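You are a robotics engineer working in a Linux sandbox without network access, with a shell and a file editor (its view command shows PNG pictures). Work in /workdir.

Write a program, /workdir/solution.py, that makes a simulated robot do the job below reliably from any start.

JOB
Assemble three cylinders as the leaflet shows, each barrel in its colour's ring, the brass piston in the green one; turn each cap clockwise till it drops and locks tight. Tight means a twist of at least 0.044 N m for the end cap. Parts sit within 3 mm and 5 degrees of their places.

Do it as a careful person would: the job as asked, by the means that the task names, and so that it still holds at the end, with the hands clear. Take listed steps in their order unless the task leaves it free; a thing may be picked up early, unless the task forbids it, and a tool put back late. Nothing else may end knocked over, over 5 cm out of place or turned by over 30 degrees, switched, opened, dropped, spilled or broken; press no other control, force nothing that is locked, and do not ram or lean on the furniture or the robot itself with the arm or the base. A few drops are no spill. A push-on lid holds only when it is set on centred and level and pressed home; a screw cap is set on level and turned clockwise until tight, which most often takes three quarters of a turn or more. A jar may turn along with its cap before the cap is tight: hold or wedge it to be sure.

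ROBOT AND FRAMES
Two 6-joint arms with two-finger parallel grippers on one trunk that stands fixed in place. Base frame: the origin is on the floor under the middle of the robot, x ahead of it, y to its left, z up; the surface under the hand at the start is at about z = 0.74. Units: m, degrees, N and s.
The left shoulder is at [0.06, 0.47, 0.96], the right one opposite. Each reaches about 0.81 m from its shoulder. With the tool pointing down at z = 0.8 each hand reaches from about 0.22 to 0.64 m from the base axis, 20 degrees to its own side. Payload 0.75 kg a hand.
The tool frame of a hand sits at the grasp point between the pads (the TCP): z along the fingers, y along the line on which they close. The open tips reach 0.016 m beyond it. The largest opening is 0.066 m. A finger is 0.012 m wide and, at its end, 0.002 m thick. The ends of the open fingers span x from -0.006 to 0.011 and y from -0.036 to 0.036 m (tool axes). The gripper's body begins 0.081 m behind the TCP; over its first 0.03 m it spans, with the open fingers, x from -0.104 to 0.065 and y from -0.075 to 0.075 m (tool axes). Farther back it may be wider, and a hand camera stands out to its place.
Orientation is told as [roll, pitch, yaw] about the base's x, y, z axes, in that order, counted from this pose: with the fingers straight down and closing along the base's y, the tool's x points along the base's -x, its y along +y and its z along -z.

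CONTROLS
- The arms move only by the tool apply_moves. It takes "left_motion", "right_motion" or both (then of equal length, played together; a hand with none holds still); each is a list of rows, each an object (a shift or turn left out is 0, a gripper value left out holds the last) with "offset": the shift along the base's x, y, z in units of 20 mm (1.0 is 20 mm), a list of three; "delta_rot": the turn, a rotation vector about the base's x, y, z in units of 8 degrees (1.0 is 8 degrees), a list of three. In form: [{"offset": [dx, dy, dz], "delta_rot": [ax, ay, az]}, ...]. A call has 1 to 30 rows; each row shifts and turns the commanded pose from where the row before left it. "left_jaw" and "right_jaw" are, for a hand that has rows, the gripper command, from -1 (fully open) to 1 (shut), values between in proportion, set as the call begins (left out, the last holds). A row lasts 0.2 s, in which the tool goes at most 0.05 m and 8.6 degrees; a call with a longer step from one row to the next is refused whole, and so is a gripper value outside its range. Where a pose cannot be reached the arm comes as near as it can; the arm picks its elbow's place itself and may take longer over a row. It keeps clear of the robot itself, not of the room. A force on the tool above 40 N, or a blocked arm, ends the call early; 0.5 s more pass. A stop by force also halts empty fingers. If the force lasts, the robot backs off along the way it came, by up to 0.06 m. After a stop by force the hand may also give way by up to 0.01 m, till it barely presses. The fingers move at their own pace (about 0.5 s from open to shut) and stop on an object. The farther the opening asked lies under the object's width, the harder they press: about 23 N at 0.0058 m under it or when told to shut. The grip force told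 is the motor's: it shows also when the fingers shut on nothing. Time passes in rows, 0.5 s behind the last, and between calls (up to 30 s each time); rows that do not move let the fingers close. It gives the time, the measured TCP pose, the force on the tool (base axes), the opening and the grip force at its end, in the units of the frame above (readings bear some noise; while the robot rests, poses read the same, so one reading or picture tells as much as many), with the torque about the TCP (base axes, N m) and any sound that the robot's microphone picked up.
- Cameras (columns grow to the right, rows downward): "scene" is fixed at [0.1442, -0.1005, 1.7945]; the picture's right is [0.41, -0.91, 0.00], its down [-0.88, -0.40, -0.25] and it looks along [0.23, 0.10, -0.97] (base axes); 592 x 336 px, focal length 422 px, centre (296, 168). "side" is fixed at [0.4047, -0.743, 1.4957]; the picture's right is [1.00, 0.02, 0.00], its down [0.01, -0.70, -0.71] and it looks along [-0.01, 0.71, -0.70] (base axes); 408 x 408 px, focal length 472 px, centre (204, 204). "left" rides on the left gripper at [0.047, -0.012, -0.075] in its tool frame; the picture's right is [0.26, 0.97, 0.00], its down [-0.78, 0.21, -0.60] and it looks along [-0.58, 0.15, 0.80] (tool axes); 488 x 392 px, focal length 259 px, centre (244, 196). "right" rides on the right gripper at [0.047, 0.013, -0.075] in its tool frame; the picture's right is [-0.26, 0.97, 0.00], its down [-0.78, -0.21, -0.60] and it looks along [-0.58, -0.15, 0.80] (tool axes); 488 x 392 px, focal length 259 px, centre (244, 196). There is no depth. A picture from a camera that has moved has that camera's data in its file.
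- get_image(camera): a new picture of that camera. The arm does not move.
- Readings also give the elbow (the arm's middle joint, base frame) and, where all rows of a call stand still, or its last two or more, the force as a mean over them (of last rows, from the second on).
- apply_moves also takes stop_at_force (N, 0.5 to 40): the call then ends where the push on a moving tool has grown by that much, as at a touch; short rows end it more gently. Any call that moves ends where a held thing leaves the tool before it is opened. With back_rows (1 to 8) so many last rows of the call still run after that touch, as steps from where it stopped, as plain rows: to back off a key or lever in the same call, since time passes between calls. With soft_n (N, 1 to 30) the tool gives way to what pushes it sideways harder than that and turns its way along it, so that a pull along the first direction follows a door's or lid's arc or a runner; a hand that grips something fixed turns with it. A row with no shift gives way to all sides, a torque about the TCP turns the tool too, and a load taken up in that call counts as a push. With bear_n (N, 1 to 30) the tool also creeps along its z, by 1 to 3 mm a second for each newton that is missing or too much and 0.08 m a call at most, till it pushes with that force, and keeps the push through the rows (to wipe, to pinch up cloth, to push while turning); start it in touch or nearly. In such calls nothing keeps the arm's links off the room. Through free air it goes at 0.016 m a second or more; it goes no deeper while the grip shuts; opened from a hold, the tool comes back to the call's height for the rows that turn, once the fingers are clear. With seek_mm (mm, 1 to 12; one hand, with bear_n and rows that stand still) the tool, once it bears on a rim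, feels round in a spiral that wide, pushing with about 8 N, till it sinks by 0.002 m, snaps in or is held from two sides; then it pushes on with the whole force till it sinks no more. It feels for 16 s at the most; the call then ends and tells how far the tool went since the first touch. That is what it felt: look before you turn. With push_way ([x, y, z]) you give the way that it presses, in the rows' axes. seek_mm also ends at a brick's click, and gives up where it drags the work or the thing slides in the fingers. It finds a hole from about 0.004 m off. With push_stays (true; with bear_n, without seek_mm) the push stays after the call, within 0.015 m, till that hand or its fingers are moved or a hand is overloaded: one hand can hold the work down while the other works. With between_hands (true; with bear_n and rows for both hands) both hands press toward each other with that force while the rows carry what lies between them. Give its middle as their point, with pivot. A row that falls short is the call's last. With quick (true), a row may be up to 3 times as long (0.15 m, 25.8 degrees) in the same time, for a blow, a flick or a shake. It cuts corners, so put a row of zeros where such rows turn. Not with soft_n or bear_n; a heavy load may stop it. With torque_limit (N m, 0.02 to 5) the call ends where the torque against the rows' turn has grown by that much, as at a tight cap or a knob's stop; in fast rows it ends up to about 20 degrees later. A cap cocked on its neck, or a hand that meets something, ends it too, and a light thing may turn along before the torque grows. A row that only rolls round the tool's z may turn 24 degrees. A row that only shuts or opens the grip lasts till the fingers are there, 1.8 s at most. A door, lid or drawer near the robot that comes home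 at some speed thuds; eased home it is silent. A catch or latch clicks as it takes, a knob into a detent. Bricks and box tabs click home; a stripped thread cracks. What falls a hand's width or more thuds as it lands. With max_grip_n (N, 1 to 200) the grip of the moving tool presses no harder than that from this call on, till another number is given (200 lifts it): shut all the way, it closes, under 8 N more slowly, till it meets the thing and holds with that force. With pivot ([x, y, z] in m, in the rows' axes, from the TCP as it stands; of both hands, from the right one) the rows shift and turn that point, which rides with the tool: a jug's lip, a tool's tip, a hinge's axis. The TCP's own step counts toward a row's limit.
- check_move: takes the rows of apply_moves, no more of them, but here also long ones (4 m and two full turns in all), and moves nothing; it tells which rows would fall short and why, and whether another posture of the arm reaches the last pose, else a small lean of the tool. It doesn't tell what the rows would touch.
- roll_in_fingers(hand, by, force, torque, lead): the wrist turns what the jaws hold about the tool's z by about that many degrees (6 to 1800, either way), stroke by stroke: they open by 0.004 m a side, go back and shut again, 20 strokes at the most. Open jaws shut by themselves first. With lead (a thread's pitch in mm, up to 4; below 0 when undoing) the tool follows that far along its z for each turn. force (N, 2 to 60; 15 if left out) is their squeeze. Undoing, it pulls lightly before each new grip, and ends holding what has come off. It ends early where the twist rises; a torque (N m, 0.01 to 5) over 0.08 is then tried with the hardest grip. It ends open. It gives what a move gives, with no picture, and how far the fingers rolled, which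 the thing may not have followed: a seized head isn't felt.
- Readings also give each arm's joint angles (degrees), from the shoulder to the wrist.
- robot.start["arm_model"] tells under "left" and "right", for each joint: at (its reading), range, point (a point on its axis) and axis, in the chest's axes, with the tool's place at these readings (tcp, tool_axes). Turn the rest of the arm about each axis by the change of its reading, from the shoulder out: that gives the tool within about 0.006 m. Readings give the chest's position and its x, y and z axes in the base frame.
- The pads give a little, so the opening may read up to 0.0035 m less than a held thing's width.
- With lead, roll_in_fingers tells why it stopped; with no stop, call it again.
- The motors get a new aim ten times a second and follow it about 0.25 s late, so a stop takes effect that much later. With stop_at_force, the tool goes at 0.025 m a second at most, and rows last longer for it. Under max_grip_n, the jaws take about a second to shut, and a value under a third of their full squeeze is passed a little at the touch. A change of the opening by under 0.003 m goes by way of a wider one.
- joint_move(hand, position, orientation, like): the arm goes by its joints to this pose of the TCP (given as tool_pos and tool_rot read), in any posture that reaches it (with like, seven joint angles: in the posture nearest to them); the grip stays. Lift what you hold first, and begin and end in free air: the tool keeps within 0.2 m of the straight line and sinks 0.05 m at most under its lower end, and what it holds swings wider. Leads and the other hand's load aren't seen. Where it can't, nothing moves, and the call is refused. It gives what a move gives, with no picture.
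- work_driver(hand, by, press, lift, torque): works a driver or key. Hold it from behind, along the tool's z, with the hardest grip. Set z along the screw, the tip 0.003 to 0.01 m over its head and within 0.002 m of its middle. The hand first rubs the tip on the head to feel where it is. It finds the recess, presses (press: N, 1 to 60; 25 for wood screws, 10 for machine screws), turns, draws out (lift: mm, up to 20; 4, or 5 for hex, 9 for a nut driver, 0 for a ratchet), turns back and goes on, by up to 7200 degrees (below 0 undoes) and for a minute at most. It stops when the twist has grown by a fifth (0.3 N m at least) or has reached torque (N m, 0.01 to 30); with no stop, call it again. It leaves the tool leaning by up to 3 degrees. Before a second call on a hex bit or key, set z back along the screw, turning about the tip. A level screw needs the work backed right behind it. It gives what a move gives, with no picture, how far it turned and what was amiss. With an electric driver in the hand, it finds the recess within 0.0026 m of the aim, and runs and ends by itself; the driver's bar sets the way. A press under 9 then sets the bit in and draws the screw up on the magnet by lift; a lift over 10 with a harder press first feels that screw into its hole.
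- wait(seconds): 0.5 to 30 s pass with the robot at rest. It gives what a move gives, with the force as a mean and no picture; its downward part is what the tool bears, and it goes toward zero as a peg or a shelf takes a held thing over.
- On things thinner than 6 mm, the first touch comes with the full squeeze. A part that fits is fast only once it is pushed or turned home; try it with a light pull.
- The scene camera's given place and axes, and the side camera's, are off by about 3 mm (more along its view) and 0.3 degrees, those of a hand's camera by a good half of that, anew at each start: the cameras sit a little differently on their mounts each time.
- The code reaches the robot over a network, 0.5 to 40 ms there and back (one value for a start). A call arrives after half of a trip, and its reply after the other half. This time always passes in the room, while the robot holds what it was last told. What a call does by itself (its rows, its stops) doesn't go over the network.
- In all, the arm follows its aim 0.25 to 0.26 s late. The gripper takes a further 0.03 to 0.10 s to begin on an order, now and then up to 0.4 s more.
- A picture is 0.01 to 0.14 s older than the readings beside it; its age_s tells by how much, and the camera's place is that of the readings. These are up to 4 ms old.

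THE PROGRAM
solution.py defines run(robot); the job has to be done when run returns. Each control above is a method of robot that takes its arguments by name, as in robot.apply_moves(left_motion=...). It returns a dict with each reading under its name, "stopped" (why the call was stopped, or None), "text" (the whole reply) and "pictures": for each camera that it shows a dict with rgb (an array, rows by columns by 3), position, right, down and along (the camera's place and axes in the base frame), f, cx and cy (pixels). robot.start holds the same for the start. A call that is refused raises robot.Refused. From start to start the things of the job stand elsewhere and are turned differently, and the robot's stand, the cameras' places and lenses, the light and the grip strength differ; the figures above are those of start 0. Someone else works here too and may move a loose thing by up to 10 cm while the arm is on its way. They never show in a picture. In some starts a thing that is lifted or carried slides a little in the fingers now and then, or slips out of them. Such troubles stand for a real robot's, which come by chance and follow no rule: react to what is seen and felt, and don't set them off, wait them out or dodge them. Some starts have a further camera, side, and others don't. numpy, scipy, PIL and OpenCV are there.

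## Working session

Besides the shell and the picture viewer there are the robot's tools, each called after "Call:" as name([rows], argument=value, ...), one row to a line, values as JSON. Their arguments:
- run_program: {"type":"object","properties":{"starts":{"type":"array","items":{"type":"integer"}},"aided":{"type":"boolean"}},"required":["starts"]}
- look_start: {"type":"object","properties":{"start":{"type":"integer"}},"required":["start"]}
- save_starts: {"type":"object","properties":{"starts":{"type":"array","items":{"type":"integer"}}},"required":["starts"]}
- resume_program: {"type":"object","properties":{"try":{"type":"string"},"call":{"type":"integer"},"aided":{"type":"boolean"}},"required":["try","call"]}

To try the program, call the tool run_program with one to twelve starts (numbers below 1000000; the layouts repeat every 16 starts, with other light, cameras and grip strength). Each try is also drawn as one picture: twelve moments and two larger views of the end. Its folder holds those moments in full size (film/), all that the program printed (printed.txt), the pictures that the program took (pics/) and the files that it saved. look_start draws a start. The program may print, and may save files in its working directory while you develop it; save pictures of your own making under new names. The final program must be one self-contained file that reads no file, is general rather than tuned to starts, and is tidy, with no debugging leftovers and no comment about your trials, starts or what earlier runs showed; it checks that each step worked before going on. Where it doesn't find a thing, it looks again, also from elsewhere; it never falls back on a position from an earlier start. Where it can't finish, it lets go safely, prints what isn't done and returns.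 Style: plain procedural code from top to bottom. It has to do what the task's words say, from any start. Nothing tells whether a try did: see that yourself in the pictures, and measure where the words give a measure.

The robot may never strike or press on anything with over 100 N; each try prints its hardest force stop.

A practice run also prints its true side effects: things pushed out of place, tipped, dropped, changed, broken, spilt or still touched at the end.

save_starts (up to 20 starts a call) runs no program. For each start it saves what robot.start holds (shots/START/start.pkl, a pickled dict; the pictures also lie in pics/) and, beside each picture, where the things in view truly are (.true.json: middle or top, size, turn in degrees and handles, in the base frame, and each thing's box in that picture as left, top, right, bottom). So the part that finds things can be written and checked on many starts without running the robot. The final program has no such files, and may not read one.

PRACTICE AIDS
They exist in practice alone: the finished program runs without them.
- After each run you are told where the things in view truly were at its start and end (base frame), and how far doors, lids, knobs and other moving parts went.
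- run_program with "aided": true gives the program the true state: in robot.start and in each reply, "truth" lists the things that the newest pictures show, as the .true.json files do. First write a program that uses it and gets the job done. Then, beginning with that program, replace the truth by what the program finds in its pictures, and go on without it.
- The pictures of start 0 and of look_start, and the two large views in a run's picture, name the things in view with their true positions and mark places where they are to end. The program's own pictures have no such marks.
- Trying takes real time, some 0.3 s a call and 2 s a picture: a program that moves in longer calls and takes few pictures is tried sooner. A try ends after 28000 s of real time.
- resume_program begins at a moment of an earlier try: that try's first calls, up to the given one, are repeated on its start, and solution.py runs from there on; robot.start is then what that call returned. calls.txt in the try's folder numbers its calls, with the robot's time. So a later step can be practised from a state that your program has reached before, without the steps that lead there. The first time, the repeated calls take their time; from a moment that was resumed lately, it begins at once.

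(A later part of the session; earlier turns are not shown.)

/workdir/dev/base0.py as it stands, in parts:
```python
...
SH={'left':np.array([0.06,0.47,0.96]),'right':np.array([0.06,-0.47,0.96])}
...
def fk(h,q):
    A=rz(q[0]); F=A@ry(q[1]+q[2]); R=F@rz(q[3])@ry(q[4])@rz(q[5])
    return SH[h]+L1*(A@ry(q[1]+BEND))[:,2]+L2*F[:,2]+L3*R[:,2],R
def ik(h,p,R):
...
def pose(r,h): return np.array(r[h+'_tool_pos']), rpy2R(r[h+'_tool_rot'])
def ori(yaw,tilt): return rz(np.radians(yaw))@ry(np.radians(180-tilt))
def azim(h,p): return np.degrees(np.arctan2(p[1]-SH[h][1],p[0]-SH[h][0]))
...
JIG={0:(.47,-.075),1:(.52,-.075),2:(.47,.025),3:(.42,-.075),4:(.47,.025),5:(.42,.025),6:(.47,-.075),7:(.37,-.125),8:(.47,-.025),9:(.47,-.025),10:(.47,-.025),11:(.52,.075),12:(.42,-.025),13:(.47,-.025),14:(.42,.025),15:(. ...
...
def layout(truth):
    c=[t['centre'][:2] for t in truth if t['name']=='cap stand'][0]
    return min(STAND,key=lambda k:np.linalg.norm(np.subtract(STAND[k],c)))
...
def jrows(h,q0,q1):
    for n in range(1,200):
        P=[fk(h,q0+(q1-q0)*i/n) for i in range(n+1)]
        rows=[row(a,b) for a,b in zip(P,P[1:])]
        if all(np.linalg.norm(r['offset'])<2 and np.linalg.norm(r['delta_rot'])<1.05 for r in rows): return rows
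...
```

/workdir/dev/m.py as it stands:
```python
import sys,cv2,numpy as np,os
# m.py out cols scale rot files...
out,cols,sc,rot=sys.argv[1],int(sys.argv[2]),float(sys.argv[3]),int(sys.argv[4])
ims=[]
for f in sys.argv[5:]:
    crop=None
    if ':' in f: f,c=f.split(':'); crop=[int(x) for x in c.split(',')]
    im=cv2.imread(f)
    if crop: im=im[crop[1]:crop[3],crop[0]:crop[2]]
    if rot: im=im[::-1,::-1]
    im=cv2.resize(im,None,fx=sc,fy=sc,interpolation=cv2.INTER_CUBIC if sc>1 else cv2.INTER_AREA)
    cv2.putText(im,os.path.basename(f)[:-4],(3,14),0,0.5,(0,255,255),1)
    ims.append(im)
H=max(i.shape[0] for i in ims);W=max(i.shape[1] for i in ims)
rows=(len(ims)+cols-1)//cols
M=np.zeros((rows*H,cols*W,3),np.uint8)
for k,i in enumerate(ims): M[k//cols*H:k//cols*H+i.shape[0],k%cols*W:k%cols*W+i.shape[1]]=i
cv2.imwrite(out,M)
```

Call:
run_program(starts=[0,3,5,9], aided=true)

```text
start 0: the program ran to its end; ended at 230 s after 356 calls; force stops 0; side effects: none; picture: runs/004_start0/film.png
truly, at the start (base frame, m): wide-bore barrel middle [0.414, 0.263, 0.752], turned 66.0 degrees; large piston middle [0.331, -0.089, 0.751], turned -131.0 degrees; coil spring middle [0.522, -0.215, 0.748], turned 28.0 degrees; narrow-bore barrel middle [0.373, 0.155, 0.752], turned 6.0 degrees; small piston middle [0.389, -0.115, 0.751], turned -68.0 degrees; coil spring middle [0.65, -0.359, 0.748], turned 99.0 degrees; wide-bore barrel middle [0.388, 0.06, 0.752], turned 67.0 degrees; large piston middle [0.544, -0.128, 0.751], turned 85.0 degrees; coil spring middle [0.563, -0.186, 0.748], turned -47.0 degrees; end cap middle [0.398, -0.223, 0.764], turned -102.0 degrees; end cap middle [0.386, -0.28, 0.764], turned -67.0 degrees; end cap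 middle [0.374, -0.337, 0.764], turned -32.0 degrees; red tape gun middle [0.459, 0.419, 0.769], turned 10.0 degrees; cap stand middle [0.386, -0.28, 0.752], turned -102.0 degrees
truly, at the end (base frame, m): wide-bore barrel middle [0.414, 0.263, 0.752], turned 66.0 degrees; large piston middle [0.331, -0.089, 0.751], turned -131.0 degrees; coil spring middle [0.522, -0.215, 0.748], turned 28.0 degrees; narrow-bore barrel middle [0.373, 0.155, 0.752], turned 6.0 degrees; small piston middle [0.389, -0.115, 0.751], turned -68.0 degrees; coil spring middle [0.65, -0.359, 0.748], turned 99.0 degrees; wide-bore barrel middle [0.388, 0.06, 0.752], turned 67.0 degrees; large piston middle [0.544, -0.128, 0.751], turned 85.0 degrees; coil spring middle [0.563, -0.186, 0.748], turned -47.0 degrees; end cap middle [0.398, -0.223, 0.764], turned -102.0 degrees; end cap middle [0.386, -0.28, 0.764], turned -67.0 degrees; end cap middle [0.374, -0.337, 0.764], turned -32.0 degrees; black lead middle [0.378, -0.575, 0.743]; red tape gun middle [0.459, 0.419, 0.769], turned 10.0 degrees; brown carton back bottom flap middle [0.359, 0.685, 0.751], turned to 0.0 degrees (shut 90.0, open 0.0); black plug middle [0.505, -0.551, 0.746], turned -90.0 degrees
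truly, parts that move: brown carton back bottom flap turns from 90 (shut) to 0 (open) degrees: 0 at the start, 0 to 0 on the way, 0 at the end; brown carton right wall turns from 90 (shut) to 0 (open) degrees: 2 at the start, 2 to 2 on the way, 2 at the end; brown carton back wall turns from 90 (shut) to 0 (open) degrees: 178 at the start, 178 to 178 on the way, 178 at the end

start 3: the program ran to its end; ended at 231 s after 308 calls; force stops 0; side effects: none; picture: runs/004_start3/film.png
truly, at the start (base frame, m): wide-bore barrel middle [0.271, 0.23, 0.752], turned -122.0 degrees; large piston middle [0.285, -0.163, 0.751], turned 89.0 degrees; narrow-bore barrel middle [0.358, 0.161, 0.752], turned -130.0 degrees; small piston middle [0.653, -0.324, 0.751], turned -165.0 degrees; coil spring middle [0.469, -0.134, 0.748], turned 21.0 degrees; wide-bore barrel middle [0.512, -0.033, 0.752], turned 161.0 degrees; large piston middle [0.234, -0.198, 0.751], turned 130.0 degrees; coil spring middle [0.504, -0.228, 0.748], turned 5.0 degrees; end cap middle [0.315, -0.223, 0.764], turned -76.0 degrees; end cap middle [0.329, -0.279, 0.764], turned -41.0 degrees; end cap middle [0.342, -0.335, 0.764], turned -6.0 degrees; cap stand middle [0.329, -0.279, 0.752], turned -76.0 degrees; small parts tray middle [0.47, -0.325, 0.744], turned -90.0 degrees; leaflet middle [0.706, -0.033, 0.873], turned -92.0 degrees; red tape gun middle [0.409, 0.419, 0.769], turned 10.0 degrees; black plug middle [0.455, -0.551, 0.746], turned -90.0 degrees
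truly, at the end (base frame, m): wide-bore barrel middle [0.271, 0.23, 0.752], turned -122.0 degrees; large piston middle [0.285, -0.163, 0.751], turned 89.0 degrees; narrow-bore barrel middle [0.358, 0.161, 0.752], turned -130.0 degrees; small piston middle [0.653, -0.324, 0.751], turned -165.0 degrees; coil spring middle [0.469, -0.134, 0.748], turned 21.0 degrees; wide-bore barrel middle [0.512, -0.033, 0.752], turned 161.0 degrees; large piston middle [0.234, -0.198, 0.751], turned 130.0 degrees; coil spring middle [0.504, -0.228, 0.748], turned 5.0 degrees; end cap middle [0.315, -0.223, 0.764], turned -76.0 degrees; end cap middle [0.329, -0.279, 0.764], turned -41.0 degrees; end cap middle [0.342, -0.335, 0.764], turned -6.0 degrees; black lead middle [0.328, -0.575, 0.743]; red tape gun middle [0.409, 0.419, 0.769], turned 10.0 degrees; brown carton right bottom flap middle [0.313, 0.65, 0.744], turned to -0.0 degrees (shut 90.0, open 0.0); black plug middle [0.455, -0.551, 0.746], turned -90.0 degrees; brown carton back bottom flap middle [0.309, 0.685, 0.751], turned to 0.0 degrees (shut 90.0, open 0.0)
truly, parts that move: brown carton right bottom flap turns from 90 (shut) to 0 (open) degrees: -0 at the start, -0 to -0 on the way, -0 at the end; brown carton back bottom flap turns from 90 (shut) to 0 (open) degrees: 0 at the start, 0 to 0 on the way, 0 at the end; brown carton right wall turns from 90 (shut) to 0 (open) degrees: 2 at the start, 2 to 2 on the way, 2 at the end; brown carton back wall turns from 90 (shut) to 0 (open) degrees: 178 at the start, 178 to 178 on the way, 178 at the end

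start 5: the program ran to its end; ended at 232 s after 308 calls; force stops 0; side effects: none; picture: runs/004_start5/film.png
truly, at the start (base frame, m): wide-bore barrel middle [0.343, 0.224, 0.752], turned -179.0 degrees; large piston middle [0.312, 0.042, 0.751], turned -76.0 degrees; coil spring middle [0.258, 0.035, 0.748], turned -170.0 degrees; narrow-bore barrel middle [0.268, -0.063, 0.752], turned 143.0 degrees; small piston middle [0.349, -0.025, 0.751], turned 125.0 degrees; coil spring middle [0.247, -0.256, 0.748], turned 125.0 degrees; wide-bore barrel middle [0.288, 0.156, 0.752], turned 125.0 degrees; large piston middle [0.467, 0.199, 0.751], turned -134.0 degrees; coil spring middle [0.296, -0.28, 0.748], turned -106.0 degrees; end cap middle [0.377, -0.173, 0.764], turned -101.0 degrees; end cap middle [0.366, -0.23, 0.764], turned -66.0 degrees; end cap middle [0.355, -0.287, 0.764], turned -31.0 degrees; cap stand middle [0.366, -0.23, 0.752], turned -101.0 degrees; small parts tray middle [0.47, -0.225, 0.744], turned -90.0 degrees
truly, at the end (base frame, m): wide-bore barrel middle [0.343, 0.224, 0.752], turned -179.0 degrees; large piston middle [0.312, 0.042, 0.751], turned -76.0 degrees; coil spring middle [0.258, 0.035, 0.748], turned -170.0 degrees; narrow-bore barrel middle [0.268, -0.063, 0.752], turned 143.0 degrees; small piston middle [0.349, -0.025, 0.751], turned 125.0 degrees; coil spring middle [0.247, -0.256, 0.748], turned 125.0 degrees; wide-bore barrel middle [0.288, 0.156, 0.752], turned 125.0 degrees; large piston middle [0.467, 0.199, 0.751], turned -134.0 degrees; coil spring middle [0.296, -0.28, 0.748], turned -106.0 degrees; end cap middle [0.377, -0.173, 0.764], turned -101.0 degrees; end cap middle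 [0.366, -0.23, 0.764], turned -66.0 degrees; end cap middle [0.355, -0.287, 0.764], turned -31.0 degrees; black lead middle [0.328, -0.475, 0.743]; red tape gun middle [0.409, 0.519, 0.769], turned 10.0 degrees; blue lead middle [0.328, -0.625, 0.743]; black plug middle [0.455, -0.499, 0.746], turned -90.0 degrees
truly, parts that move: brown carton right wall turns from 90 (shut) to 0 (open) degrees: 2 at the start, 2 to 2 on the way, 2 at the end; brown carton right bottom flap turns from 90 (shut) to 0 (open) degrees: -0 at the start, -0 to -0 on the way, -0 at the end

start 9: the program ran to its end; ended at 231 s after 308 calls; force stops 0; side effects: none; picture: runs/004_start9/film.png
truly, at the start (base frame, m): wide-bore barrel middle [0.598, 0.338, 0.752], turned -121.0 degrees; large piston middle [0.293, -0.039, 0.751], turned -56.0 degrees; coil spring middle [0.392, -0.13, 0.748], turned 160.0 degrees; narrow-bore barrel middle [0.36, -0.017, 0.752], turned -38.0 degrees; small piston middle [0.566, -0.073, 0.751], turned -62.0 degrees; coil spring middle [0.54, -0.029, 0.748], turned -175.0 degrees; wide-bore barrel middle [0.381, 0.094, 0.752], turned -7.0 degrees; large piston middle [0.449, -0.17, 0.754], turned -148.0 degrees; coil spring middle [0.59, -0.147, 0.748], turned 107.0 degrees; end cap middle [0.364, -0.19, 0.764], turned -114.0 degrees; end cap middle [0.341, -0.243, 0.764], turned -79.0 degrees; end cap middle [0.318, -0.297, 0.764], turned -44.0 degrees; cap stand middle [0.341, -0.243, 0.752], turned -114.0 degrees; small parts tray middle [0.52, -0.275, 0.744], turned -90.0 degrees
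truly, at the end (base frame, m): wide-bore barrel middle [0.598, 0.338, 0.752], turned -121.0 degrees; large piston middle [0.293, -0.039, 0.751], turned -56.0 degrees; coil spring middle [0.392, -0.13, 0.748], turned 160.0 degrees; narrow-bore barrel middle [0.36, -0.017, 0.752], turned -38.0 degrees; small piston middle [0.566, -0.073, 0.751], turned -62.0 degrees; coil spring middle [0.54, -0.029, 0.748], turned -175.0 degrees; wide-bore barrel middle [0.381, 0.094, 0.752], turned -7.0 degrees; large piston middle [0.449, -0.17, 0.754], turned -148.0 degrees; coil spring middle [0.59, -0.147, 0.748], turned 107.0 degrees; end cap middle [0.364, -0.19, 0.764], turned -114.0 degrees; end cap middle [0.341, -0.243, 0.764], turned -79.0 degrees; end cap middle [0.318, -0.297, 0.764], turned -44.0 degrees; black lead middle [0.378, -0.525, 0.743]; red tape gun middle [0.459, 0.469, 0.769], turned 10.0 degrees; blue lead middle [0.379, -0.675, 0.743]; black plug middle [0.505, -0.501, 0.746], turned -90.0 degrees
truly, parts that move: brown carton back bottom flap turns from 90 (shut) to 0 (open) degrees: 0 at the start, 0 to 0 on the way, 0 at the end; brown carton right wall turns from 90 (shut) to 0 (open) degrees: 2 at the start, 2 to 2 on the way, 2 at the end; brown carton right bottom flap turns from 90 (shut) to 0 (open) degrees: -0 at the start, -0 to -0 on the way, -0 at the end
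```

```bash
cd /workdir; ls -la runs/*/log.pkl; df -h /workdir
```

```text
-rw-r--r-- 1 agent agent 11616724 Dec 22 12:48 runs/003_start0/log.pkl
-rw-r--r-- 1 agent agent 77153885 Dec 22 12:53 runs/004_start0/log.pkl
-rw-r--r-- 1 agent agent 49590677 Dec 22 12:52 runs/004_start3/log.pkl
-rw-r--r-- 1 agent agent 49590043 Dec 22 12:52 runs/004_start5/log.pkl
-rw-r--r-- 1 agent agent 49590043 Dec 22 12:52 runs/004_start9/log.pkl
Filesystem      Size  Used Avail Use% Mounted on
/dev/vda        252G  1.8G   80G   3% /
```

```bash
cd /workdir/dev; cat > t2.py <<'E'
from base0 import *
np.set_printoptions(precision=2,suppress=True,linewidth=220)
for s in (0,5):
    D=pickle.load(open(f'../runs/004_start{s}/log.pkl','rb'))
    L=[l for l in D['log'] if l['h']=='right']
    q0=L[38]['q']; print(np.degrees(q0))
    S=L[39:159]
    Q=np.degrees(np.array([ik('right',*pose(l['r'],'right'))-q0 for l in S])); C=np.degrees(np.array([l['q']-q0 for l in S]))
    for j in range(6):
        print(j,'cmd',C[20*j:20*j+20,j]); print('  got',Q[20*j:20*j+20,j]); print('  others first/last',Q[20*j],Q[20*j+19])
    for h in SH:
      L=[l for l in D['log'] if l['h']==h][:38]
      E=np.degrees(np.array([ik(h,*pose(l['r'],h))-l['q'] for l in L]))[1:]; d=np.degrees(np.diff([l['q'] for l in L],axis=0))
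      for j in range(6): print(h,j,'up %.2f+-%.2f'%(E[d[:,j]>4,j].mean(),E[d[:,j]>4,j].std()),'down %.2f+-%.2f'%(E[d[:,j]<-4,j].mean(),E[d[:,j]<-4,j].std()))
E
python3 t2.py; cd ..; P=runs/004_start3/pics; F=($(ls $P/*_right.png)); python3 dev/m.py v/b.png 5 0.8 0 ${F[@]:1:6} ${F[@]:28:14}
```

```text
[41.93 40.31 73.63  0.56 58.68 -3.99]
0 cmd [ 3.   2.5  2.   1.5  1.   0.5  0.  -0.5 -1.  -1.5 -3.  -2.5 -2.  -1.5 -1.  -0.5  0.   0.5  1.   1.5]
  got [ 2.54  2.17  1.83  1.22  0.73  0.29 -0.28 -0.89 -1.34 -1.66 -3.37 -3.27 -2.76 -2.09 -1.65 -1.2  -0.71 -0.19  0.28  0.82]
  others first/last [ 2.54 -0.74  1.57  1.66 -0.2  -1.27] [ 0.82 -0.39  1.26  1.53 -0.26 -1.13]
1 cmd [ 3.   2.5  2.   1.5  1.   0.5  0.  -0.5 -1.  -1.5 -3.  -2.5 -2.  -1.5 -1.  -0.5  0.   0.5  1.   1.5]
  got [ 1.96  2.14  2.16  2.12  1.87  1.34  0.59  0.35 -0.27 -0.4  -2.01 -2.04 -2.06 -2.07 -1.68 -1.38 -0.68 -0.14  0.28  0.83]
  others first/last [-0.26  1.96  1.43  1.59 -0.57 -1.17] [-0.45  0.83  1.16  1.58 -0.26 -1.33]
2 cmd [ 3.   2.5  2.   1.5  1.   0.5  0.  -0.5 -1.  -1.5 -3.  -2.5 -2.  -1.5 -1.  -0.5  0.   0.5  1.   1.5]
  got [ 3.71  3.75  3.69  3.04  2.46  2.02  1.88  1.26  0.54  0.14 -1.23 -1.37 -0.9  -0.49  0.12  0.47  0.95  1.38  2.08  2.29]
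  others first/last [-0.41  0.81  3.71  1.58 -0.19 -1.21] [-0.43  0.48  2.29  1.5  -0.15 -1.28]
3 cmd [ 3.   2.5  2.   1.5  1.   0.5  0.  -0.5 -1.  -1.5 -3.  -2.5 -2.  -1.5 -1.  -0.5  0.   0.5  1.   1.5]
  got [ 4.21  3.9   3.69  2.89  2.77  1.89  1.68  0.91  0.92  0.14 -1.28 -1.39 -0.44 -0.33  0.33  0.45  1.23  1.56  2.11  2.57]
  others first/last [-0.43  0.48  1.84  4.21 -0.35 -1.22] [-0.44  0.33  1.26  2.57 -0.11 -1.13]
4 cmd [ 3.   2.5  2.   1.5  1.   0.5  0.  -0.5 -1.  -1.5 -3.  -2.5 -2.  -1.5 -1.  -0.5  0.   0.5  1.   1.5]
  got [ 2.55  2.63  1.95  1.51  0.65  0.68 -0.01 -0.48 -0.72 -1.3  -2.85 -2.39 -1.99 -1.49 -1.15 -0.94 -0.32  0.39  0.63  1.17]
  others first/last [-0.45  0.27  1.32  1.64  2.55 -1.09] [-0.45  0.23  1.12  1.37  1.17 -1.29]
5 cmd [ 3.   2.5  2.   1.5  1.   0.5  0.  -0.5 -1.  -1.5 -3.  -2.5 -2.  -1.5 -1.  -0.5  0.   0.5  1.   1.5]
  got [ 1.15  1.16  0.93  0.84 -0.02 -0.24 -1.03 -1.25 -2.22 -2.35 -4.13 -3.74 -3.45 -2.96 -2.31 -2.26 -1.7  -1.07 -0.06 -0.  ]
  others first/last [-0.47  0.12  1.28  1.55 -0.45  1.15] [-0.43  0.11  1.02  1.57 -0.03 -0.  ]
left 0 up 0.22+-0.33 down 0.28+-0.25
left 1 up 0.02+-1.47 down 1.65+-0.85
left 2 up -0.78+-1.51 down 0.54+-2.84
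left 3 up -1.20+-0.68 down -0.53+-0.77
left 4 up 0.43+-2.25 down 1.17+-1.61
left 5 up 0.24+-0.57 down 0.04+-0.00
right 0 up -0.16+-0.41 down -0.03+-0.36
right 1 up -0.41+-1.31 down 1.13+-0.68
right 2 up -0.39+-1.30 down 1.02+-2.60
right 3 up -0.58+-0.96 down 0.47+-1.81
right 4 up 0.32+-2.03 down 1.24+-1.54
right 5 up -0.84+-1.47 down 0.40+-0.00
[51.62 42.16 67.56  0.7  63.97 -6.  ]
0 cmd [ 3.   2.5  2.   1.5  1.   0.5  0.  -0.5 -1.  -1.5 -3.  -2.5 -2.  -1.5 -1.  -0.5  0.   0.5  1.   1.5]
  got [ 2.79  2.39  1.83  1.21  0.76  0.39 -0.32 -0.63 -1.08 -1.5  -3.29 -3.31 -2.59 -2.11 -1.74 -1.06 -0.54 -0.21  0.43  0.96]
  others first/last [ 2.79 -0.63  1.27  1.35  0.45 -0.85] [ 0.96 -0.42  0.84  1.26  0.45 -0.74]
1 cmd [ 3.   2.5  2.   1.5  1.   0.5  0.  -0.5 -1.  -1.5 -3.  -2.5 -2.  -1.5 -1.  -0.5  0.   0.5  1.   1.5]
  got [ 1.91  1.96  1.92  1.93  1.84  1.61  0.83  0.42 -0.15 -0.53 -1.85 -1.83 -1.86 -1.86 -1.82 -0.99 -0.56 -0.36  0.23  0.67]
  others first/last [-0.25  1.91  0.89  1.37  0.09 -0.82] [-0.35  0.67  0.91  1.31 -0.   -0.9 ]
2 cmd [ 3.   2.5  2.   1.5  1.   0.5  0.  -0.5 -1.  -1.5 -3.  -2.5 -2.  -1.5 -1.  -0.5  0.   0.5  1.   1.5]
  got [ 3.55  3.6   3.23  2.77  2.28  1.77  1.15  0.91  0.42  0.06 -1.29 -1.52 -1.44 -0.34 -0.26 -0.02  0.7   0.79  1.85  2.14]
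  others first/last [-0.37  0.67  3.55  1.42  0.19 -0.88] [-0.42  0.45  2.14  1.4   0.11 -0.91]
3 cmd [ 3.   2.5  2.   1.5  1.   0.5  0.  -0.5 -1.  -1.5 -3.  -2.5 -2.  -1.5 -1.  -0.5  0.   0.5  1.   1.5]
  got [ 3.93  4.16  3.5   2.87  2.24  2.24  1.59  1.09  0.97  0.21 -1.3  -1.3  -0.65 -0.23  0.23  0.56  1.15  1.84  2.32  2.5 ]
  others first/last [-0.45  0.48  1.53  3.93  0.32 -1.04] [-0.47  0.27  0.94  2.5   0.39 -1.13]
4 cmd [ 3.   2.5  2.   1.5  1.   0.5  0.  -0.5 -1.  -1.5 -3.  -2.5 -2.  -1.5 -1.  -0.5  0.   0.5  1.   1.5]
  got [ 3.21  2.74  2.    1.78  1.97  1.38  0.41  0.32 -0.4  -0.61 -2.36 -2.28 -1.26 -1.28 -0.94 -0.38  0.49  0.41  0.97  1.34]
  others first/last [-0.45  0.27  0.96  1.59  3.21 -1.12] [-0.47  0.16  0.9   1.32  1.34 -1.08]
5 cmd [ 3.   2.5  2.   1.5  1.   0.5  0.  -0.5 -1.  -1.5 -3.  -2.5 -2.  -1.5 -1.  -0.5  0.   0.5  1.   1.5]
  got [ 1.61  1.6   1.32  0.64  0.43 -0.46 -0.63 -0.94 -1.75 -1.76 -3.98 -3.82 -3.65 -3.15 -2.27 -2.19 -1.62 -1.14 -0.48 -0.02]
  others first/last [-0.45  0.19  0.82  1.31  0.3   1.61] [-0.47  0.17  0.66  1.57  0.46 -0.02]
left 0 up -0.05+-0.30 down 0.18+-0.34
left 1 up -0.30+-0.65 down 1.07+-0.52
left 2 up -0.41+-0.94 down 0.76+-1.49
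left 3 up -0.65+-0.67 down 0.22+-0.89
left 4 up 0.41+-1.52 down 1.38+-1.27
left 5 up 0.02+-0.85 down -1.56+-0.00
right 0 up -0.13+-0.48 down 0.07+-0.41
right 1 up 0.20+-1.57 down 1.50+-0.83
right 2 up -1.13+-1.29 down 0.06+-2.93
right 3 up -0.37+-1.25 down 0.56+-1.46
right 4 up 0.98+-2.02 down 2.00+-2.06
right 5 up -0.57+-1.34 down 0.19+-0.00
```

View /workdir/v/b.png

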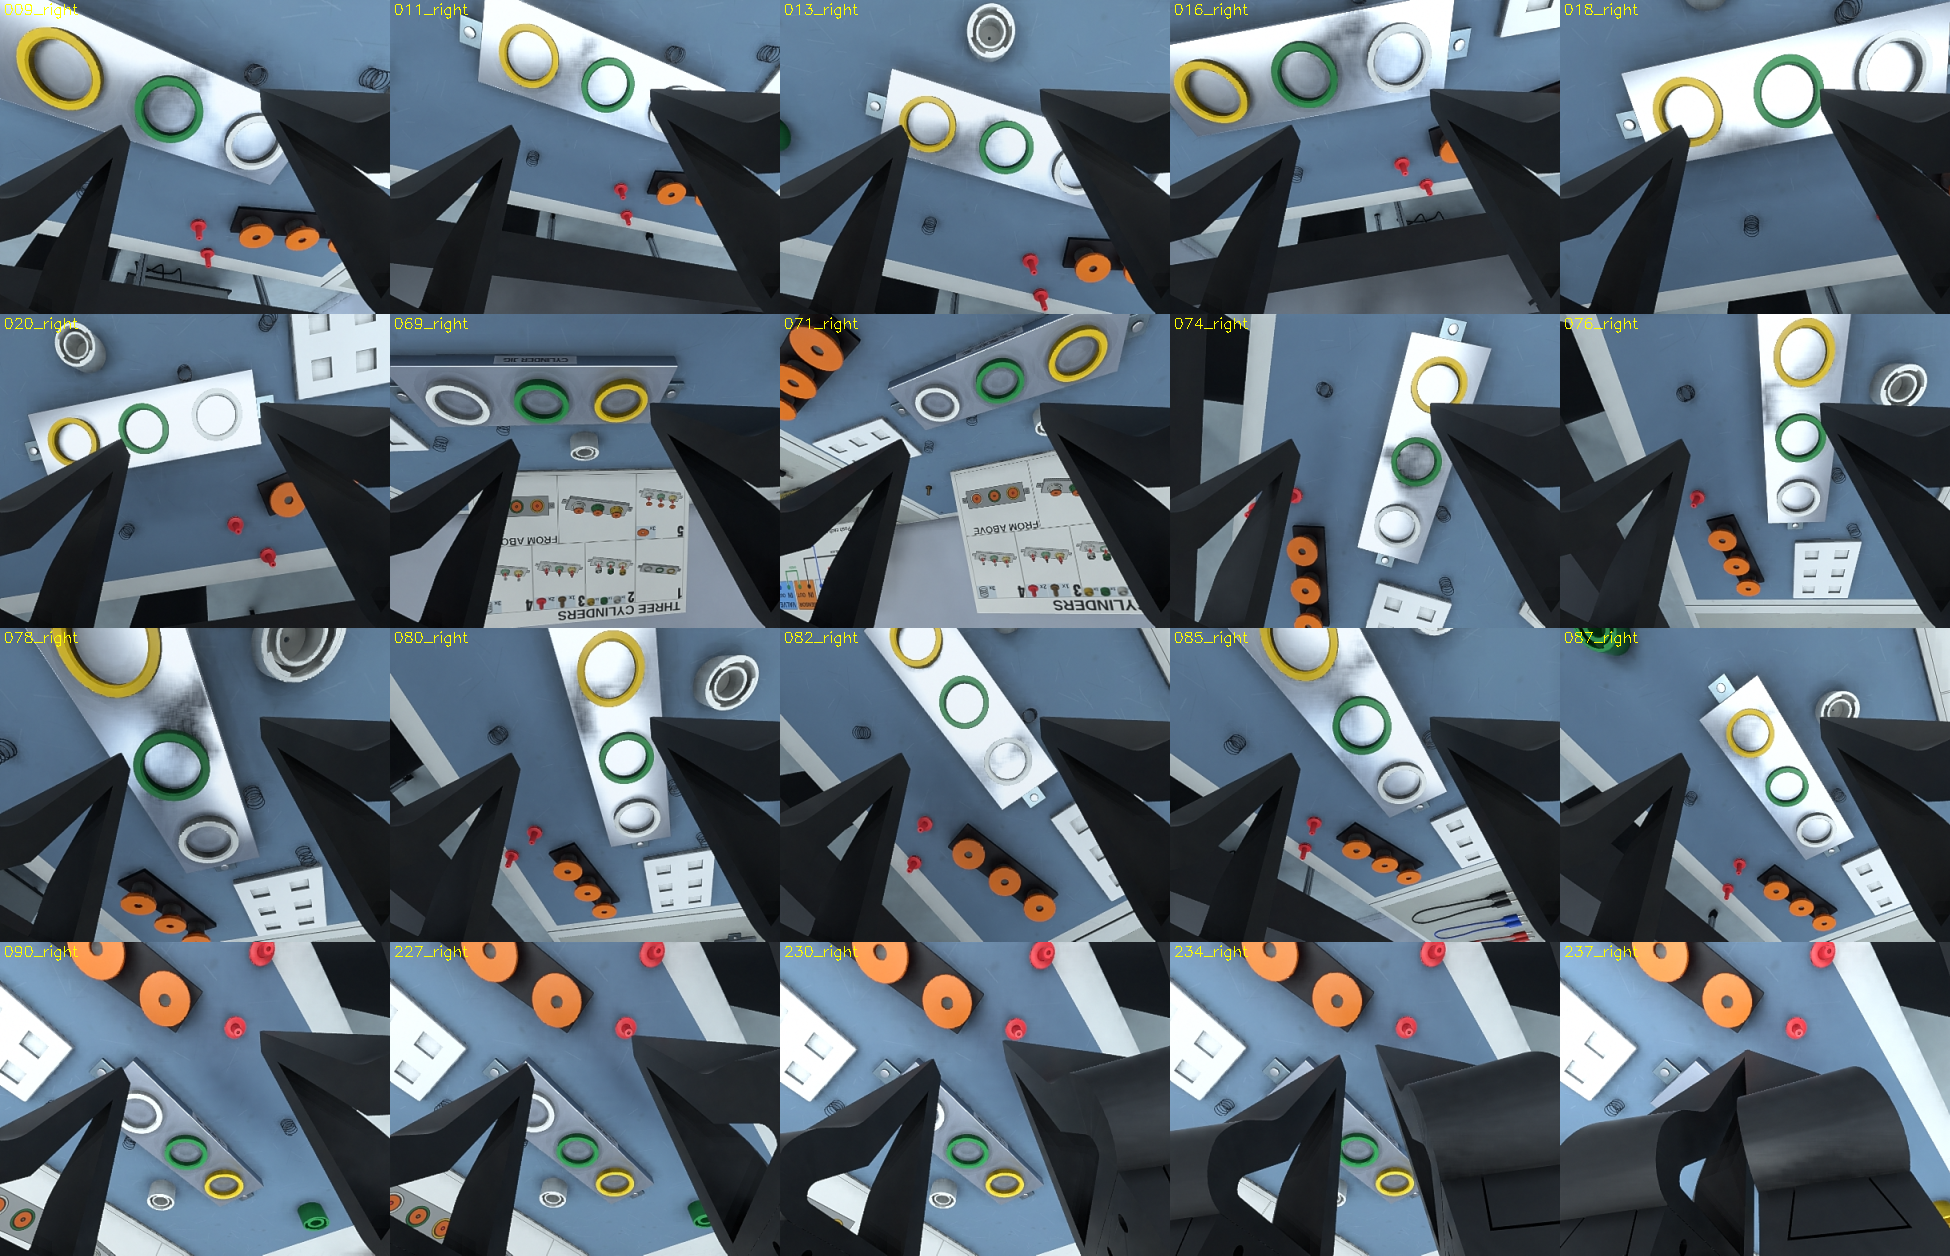

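```bash
cd /workdir; cat dev/base0.py > solution.py; cat >> solution.py <<'E'
def run(robot):
    np.set_printoptions(precision=2,suppress=True,linewidth=200)
    r=robot.start; L=layout(r['truth']); jig=np.array(JIG[L]+(0.76,))
    cmd={h:ik(h,*pose(r,h)) for h in SH}
    h='right'
    def show(tag,r):
        p,R=pose(r,h); pc,Rc=fk(h,cmd[h])
        print(tag,'cmd',(pc-p0)*1000,'pos',(p-p0)*1000,'rot',Rot.from_matrix(R@Rc.T).as_rotvec(degrees=True),'dq',np.degrees(ik(h,p,R)-cmd[h]),r[h+'_force'],r['time_s'],r['stopped'] or '')
    def goq(h,q,extra=0,**k):
        rows=jrows(h,cmd[h],q)+[{}]*extra
        for i in range(0,len(rows),30): r=robot.apply_moves(**{h+'_motion':rows[i:i+30]},**k)
        cmd[h]=q
        return r
    goq('left',ik('left',np.array([0.3,0.5,1.0]),ori(0,0)))
    p0=jig+[0,0,0.08]; R0=ori(azim(h,p0),20)
    show('go',goq(h,ik(h,p0,R0)))
    for i in range(3): show('wait',robot.wait(seconds=1))
    for i in range(6): show('zero',robot.apply_moves(right_motion=[{'offset':[0,0,0]}]))
    for i in range(3): show('zero5',robot.apply_moves(right_motion=[{'offset':[0,0,0]}]*5))
    p=p0.copy(); a=np.radians(azim(h,p0)); rad=np.array([np.cos(a),np.sin(a),0]); tan=np.array([-np.sin(a),np.cos(a),0])
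    for name,d,n in (('tiny',tan*0.00001,8),('tan',tan*0.0003,14),('-tan',-tan*0.0003,20),('rad',rad*0.0005,14),('z',np.array([0,0,-0.001]),16)):
        for i in range(n):
            p=p+d; show(name,goq(h,ik(h,p,R0)))
    for i in range(10):
        p=p+tan*0.0005; show('tan+still',goq(h,ik(h,p,R0),extra=2))
    for i in range(10):
        p=p+tan*0.0005; show('tanstop',goq(h,ik(h,p,R0),stop_at_force=20))
E
```

```text
(no output)
```

Call:
run_program(starts=[0], aided=true)

```text
start 0: the program ran to its end; ended at 89 s after 106 calls; force stops 0; side effects: none; picture: runs/005_start0/film.png
truly, at the start (base frame, m): wide-bore barrel middle [0.414, 0.263, 0.752], turned 66.0 degrees; large piston middle [0.331, -0.089, 0.751], turned -131.0 degrees; coil spring middle [0.522, -0.215, 0.748], turned 28.0 degrees; narrow-bore barrel middle [0.373, 0.155, 0.752], turned 6.0 degrees; small piston middle [0.389, -0.115, 0.751], turned -68.0 degrees; coil spring middle [0.65, -0.359, 0.748], turned 99.0 degrees; wide-bore barrel middle [0.388, 0.06, 0.752], turned 67.0 degrees; large piston middle [0.544, -0.128, 0.751], turned 85.0 degrees; coil spring middle [0.563, -0.186, 0.748], turned -47.0 degrees; end cap middle [0.398, -0.223, 0.764], turned -102.0 degrees; end cap middle [0.386, -0.28, 0.764], turned -67.0 degrees; end cap middle [0.374, -0.337, 0.764], turned -32.0 degrees; red tape gun middle [0.459, 0.419, 0.769], turned 10.0 degrees; cap stand middle [0.386, -0.28, 0.752], turned -102.0 degrees
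truly, at the end (base frame, m): wide-bore barrel middle [0.414, 0.263, 0.752], turned 66.0 degrees; large piston middle [0.331, -0.089, 0.751], turned -131.0 degrees; coil spring middle [0.522, -0.215, 0.748], turned 28.0 degrees; narrow-bore barrel middle [0.373, 0.155, 0.752], turned 6.0 degrees; small piston middle [0.389, -0.115, 0.751], turned -68.0 degrees; coil spring middle [0.65, -0.359, 0.748], turned 99.0 degrees; wide-bore barrel middle [0.388, 0.06, 0.752], turned 67.0 degrees; large piston middle [0.544, -0.128, 0.751], turned 85.0 degrees; coil spring middle [0.563, -0.186, 0.748], turned -47.0 degrees; end cap middle [0.398, -0.223, 0.764], turned -102.0 degrees; end cap middle [0.386, -0.28, 0.764], turned -67.0 degrees; end cap middle [0.374, -0.337, 0.764], turned -32.0 degrees; cap stand middle [0.386, -0.28, 0.752], turned -102.0 degrees; leaflet middle [0.735, -0.088, 0.873], turned -92.0 degrees; small parts tray middle [0.52, -0.325, 0.744], turned -90.0 degrees; red tape gun middle [0.459, 0.419, 0.769], turned 10.0 degrees
truly, parts that move: brown carton back bottom flap turns from 90 (shut) to 0 (open) degrees: 0 at the start, 0 to 0 on the way, 0 at the end; brown carton right wall turns from 90 (shut) to 0 (open) degrees: 2 at the start, 2 to 2 on the way, 2 at the end; brown carton back wall turns from 90 (shut) to 0 (open) degrees: 178 at the start, 178 to 178 on the way, 178 at the end
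.1, -0.6, 1.1] 73.8 
tan+still cmd [  4.85   5.06 -16.  ] pos [  2.3   1.  -15.4] rot [0.53 1.21 0.41] dq [-0.64 -0.65  0.99  2.2   0.19 -2.18] [-1.4, -0.9, 0.7] 74.9 
tan+still cmd [  4.5    5.42 -16.  ] pos [  2.2   1.  -15.5] rot [0.53 1.21 0.41] dq [-0.69 -0.65  1.02  2.23  0.17 -2.25] [-0.7, -1.1, 0.6] 76.1 
tan+still cmd [  4.15   5.78 -16.  ] pos [  2.2   1.  -15.6] rot [0.53 1.21 0.41] dq [-0.75 -0.64  1.02  2.26  0.16 -2.32] [-0.7, -0.5, 0.9] 77.2 
tan+still cmd [  3.81   6.14 -16.  ] pos [  2.1   1.  -15.8] rot [0.47 1.28 0.41] dq [-0.79 -0.59  0.94  2.27  0.29 -2.38] [0.0, -1.1, 0.2] 78.3 
tan+still cmd [  3.46   6.5  -16.  ] pos [  2.1   1.  -15.9] rot [0.47 1.28 0.31] dq [-0.84 -0.58  0.94  2.25  0.27 -2.3 ] [-1.9, -1.4, 1.2] 79.4 
tan+still cmd [  3.11   6.86 -16.  ] pos [  2.    1.1 -16. ] rot [0.47 1.28 0.31] dq [-0.88 -0.57  0.95  2.27  0.25 -2.36] [-0.7, -1.9, 0.5] 80.5 
tan+still cmd [  2.77   7.22 -16.  ] pos [  1.9   1.2 -16.1] rot [0.47 1.28 0.31] dq [-0.92 -0.57  0.96  2.29  0.24 -2.41] [-1.8, -1.7, 0.8] 81.7 
tanstop cmd [  2.42   7.58 -16.  ] pos [  1.2   1.8 -16.2] rot [0.47 1.28 0.31] dq [-0.87 -0.57  0.99  2.27  0.2  -2.35] [-1.4, -2.1, 2.0] 82.4 
tanstop cmd [  2.07   7.94 -16.  ] pos [  1.1   1.8 -16.3] rot [0.47 1.28 0.31] dq [-0.92 -0.58  1.02  2.29  0.18 -2.42] [-0.9, -1.5, 1.1] 83.1 
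tanstop cmd [  1.72   8.3  -16.  ] pos [  0.2   2.8 -16.3] rot [0.47 1.28 0.41] dq [-0.84 -0.57  1.01  2.3   0.18 -2.44] [-2.2, -2.2, 1.1] 83.8 
tanstop cmd [  1.38   8.66 -16.  ] pos [  0.1   2.9 -16.3] rot [0.47 1.28 0.31] dq [-0.86 -0.57  1.02  2.27  0.18 -2.34] [-1.4, -1.4, 0.8] 84.6 
tanstop cmd [  1.03   9.02 -16.  ] pos [ -0.6   3.7 -16.5] rot [0.47 1.28 0.41] dq [-0.81 -0.55  1.01  2.29  0.16 -2.41] [-1.7, -2.3, 1.0] 85.3 
tanstop cmd [  0.68   9.38 -16.  ] pos [ -0.7   3.7 -16.5] rot [0.47 1.28 0.41] dq [-0.86 -0.56  1.03  2.32  0.15 -2.47] [-1.7, -2.3, 1.8] 86.0 
tanstop cmd [  0.34   9.74 -16.  ] pos [ -0.7   3.8 -16.6] rot [0.47 1.28 0.41] dq [-0.91 -0.54  1.01  2.34  0.14 -2.54] [-2.0, -2.4, 0.5] 86.7 
tanstop cmd [ -0.01  10.1  -16.  ] pos [ -1.5   4.6 -16.6] rot [0.47 1.28 0.41] dq [-0.84 -0.55  1.03  2.31  0.13 -2.44] [-2.1, -1.3, 1.3] 87.5 
tanstop cmd [ -0.36  10.46 -16.  ] pos [ -1.6   4.6 -16.7] rot [0.4  1.35 0.4 ] dq [-0.89 -0.5   0.94  2.33  0.28 -2.5 ] [-2.5, -2.3, 0.9] 88.2 
tanstop cmd [ -0.7   10.82 -16.  ] pos [ -2.2   5.6 -17. ] rot [0.33 1.29 0.37] dq [-0.77 -0.43  0.86  2.13  0.27 -2.25] [-1.7, -1.4, -0.2] 88.9
```

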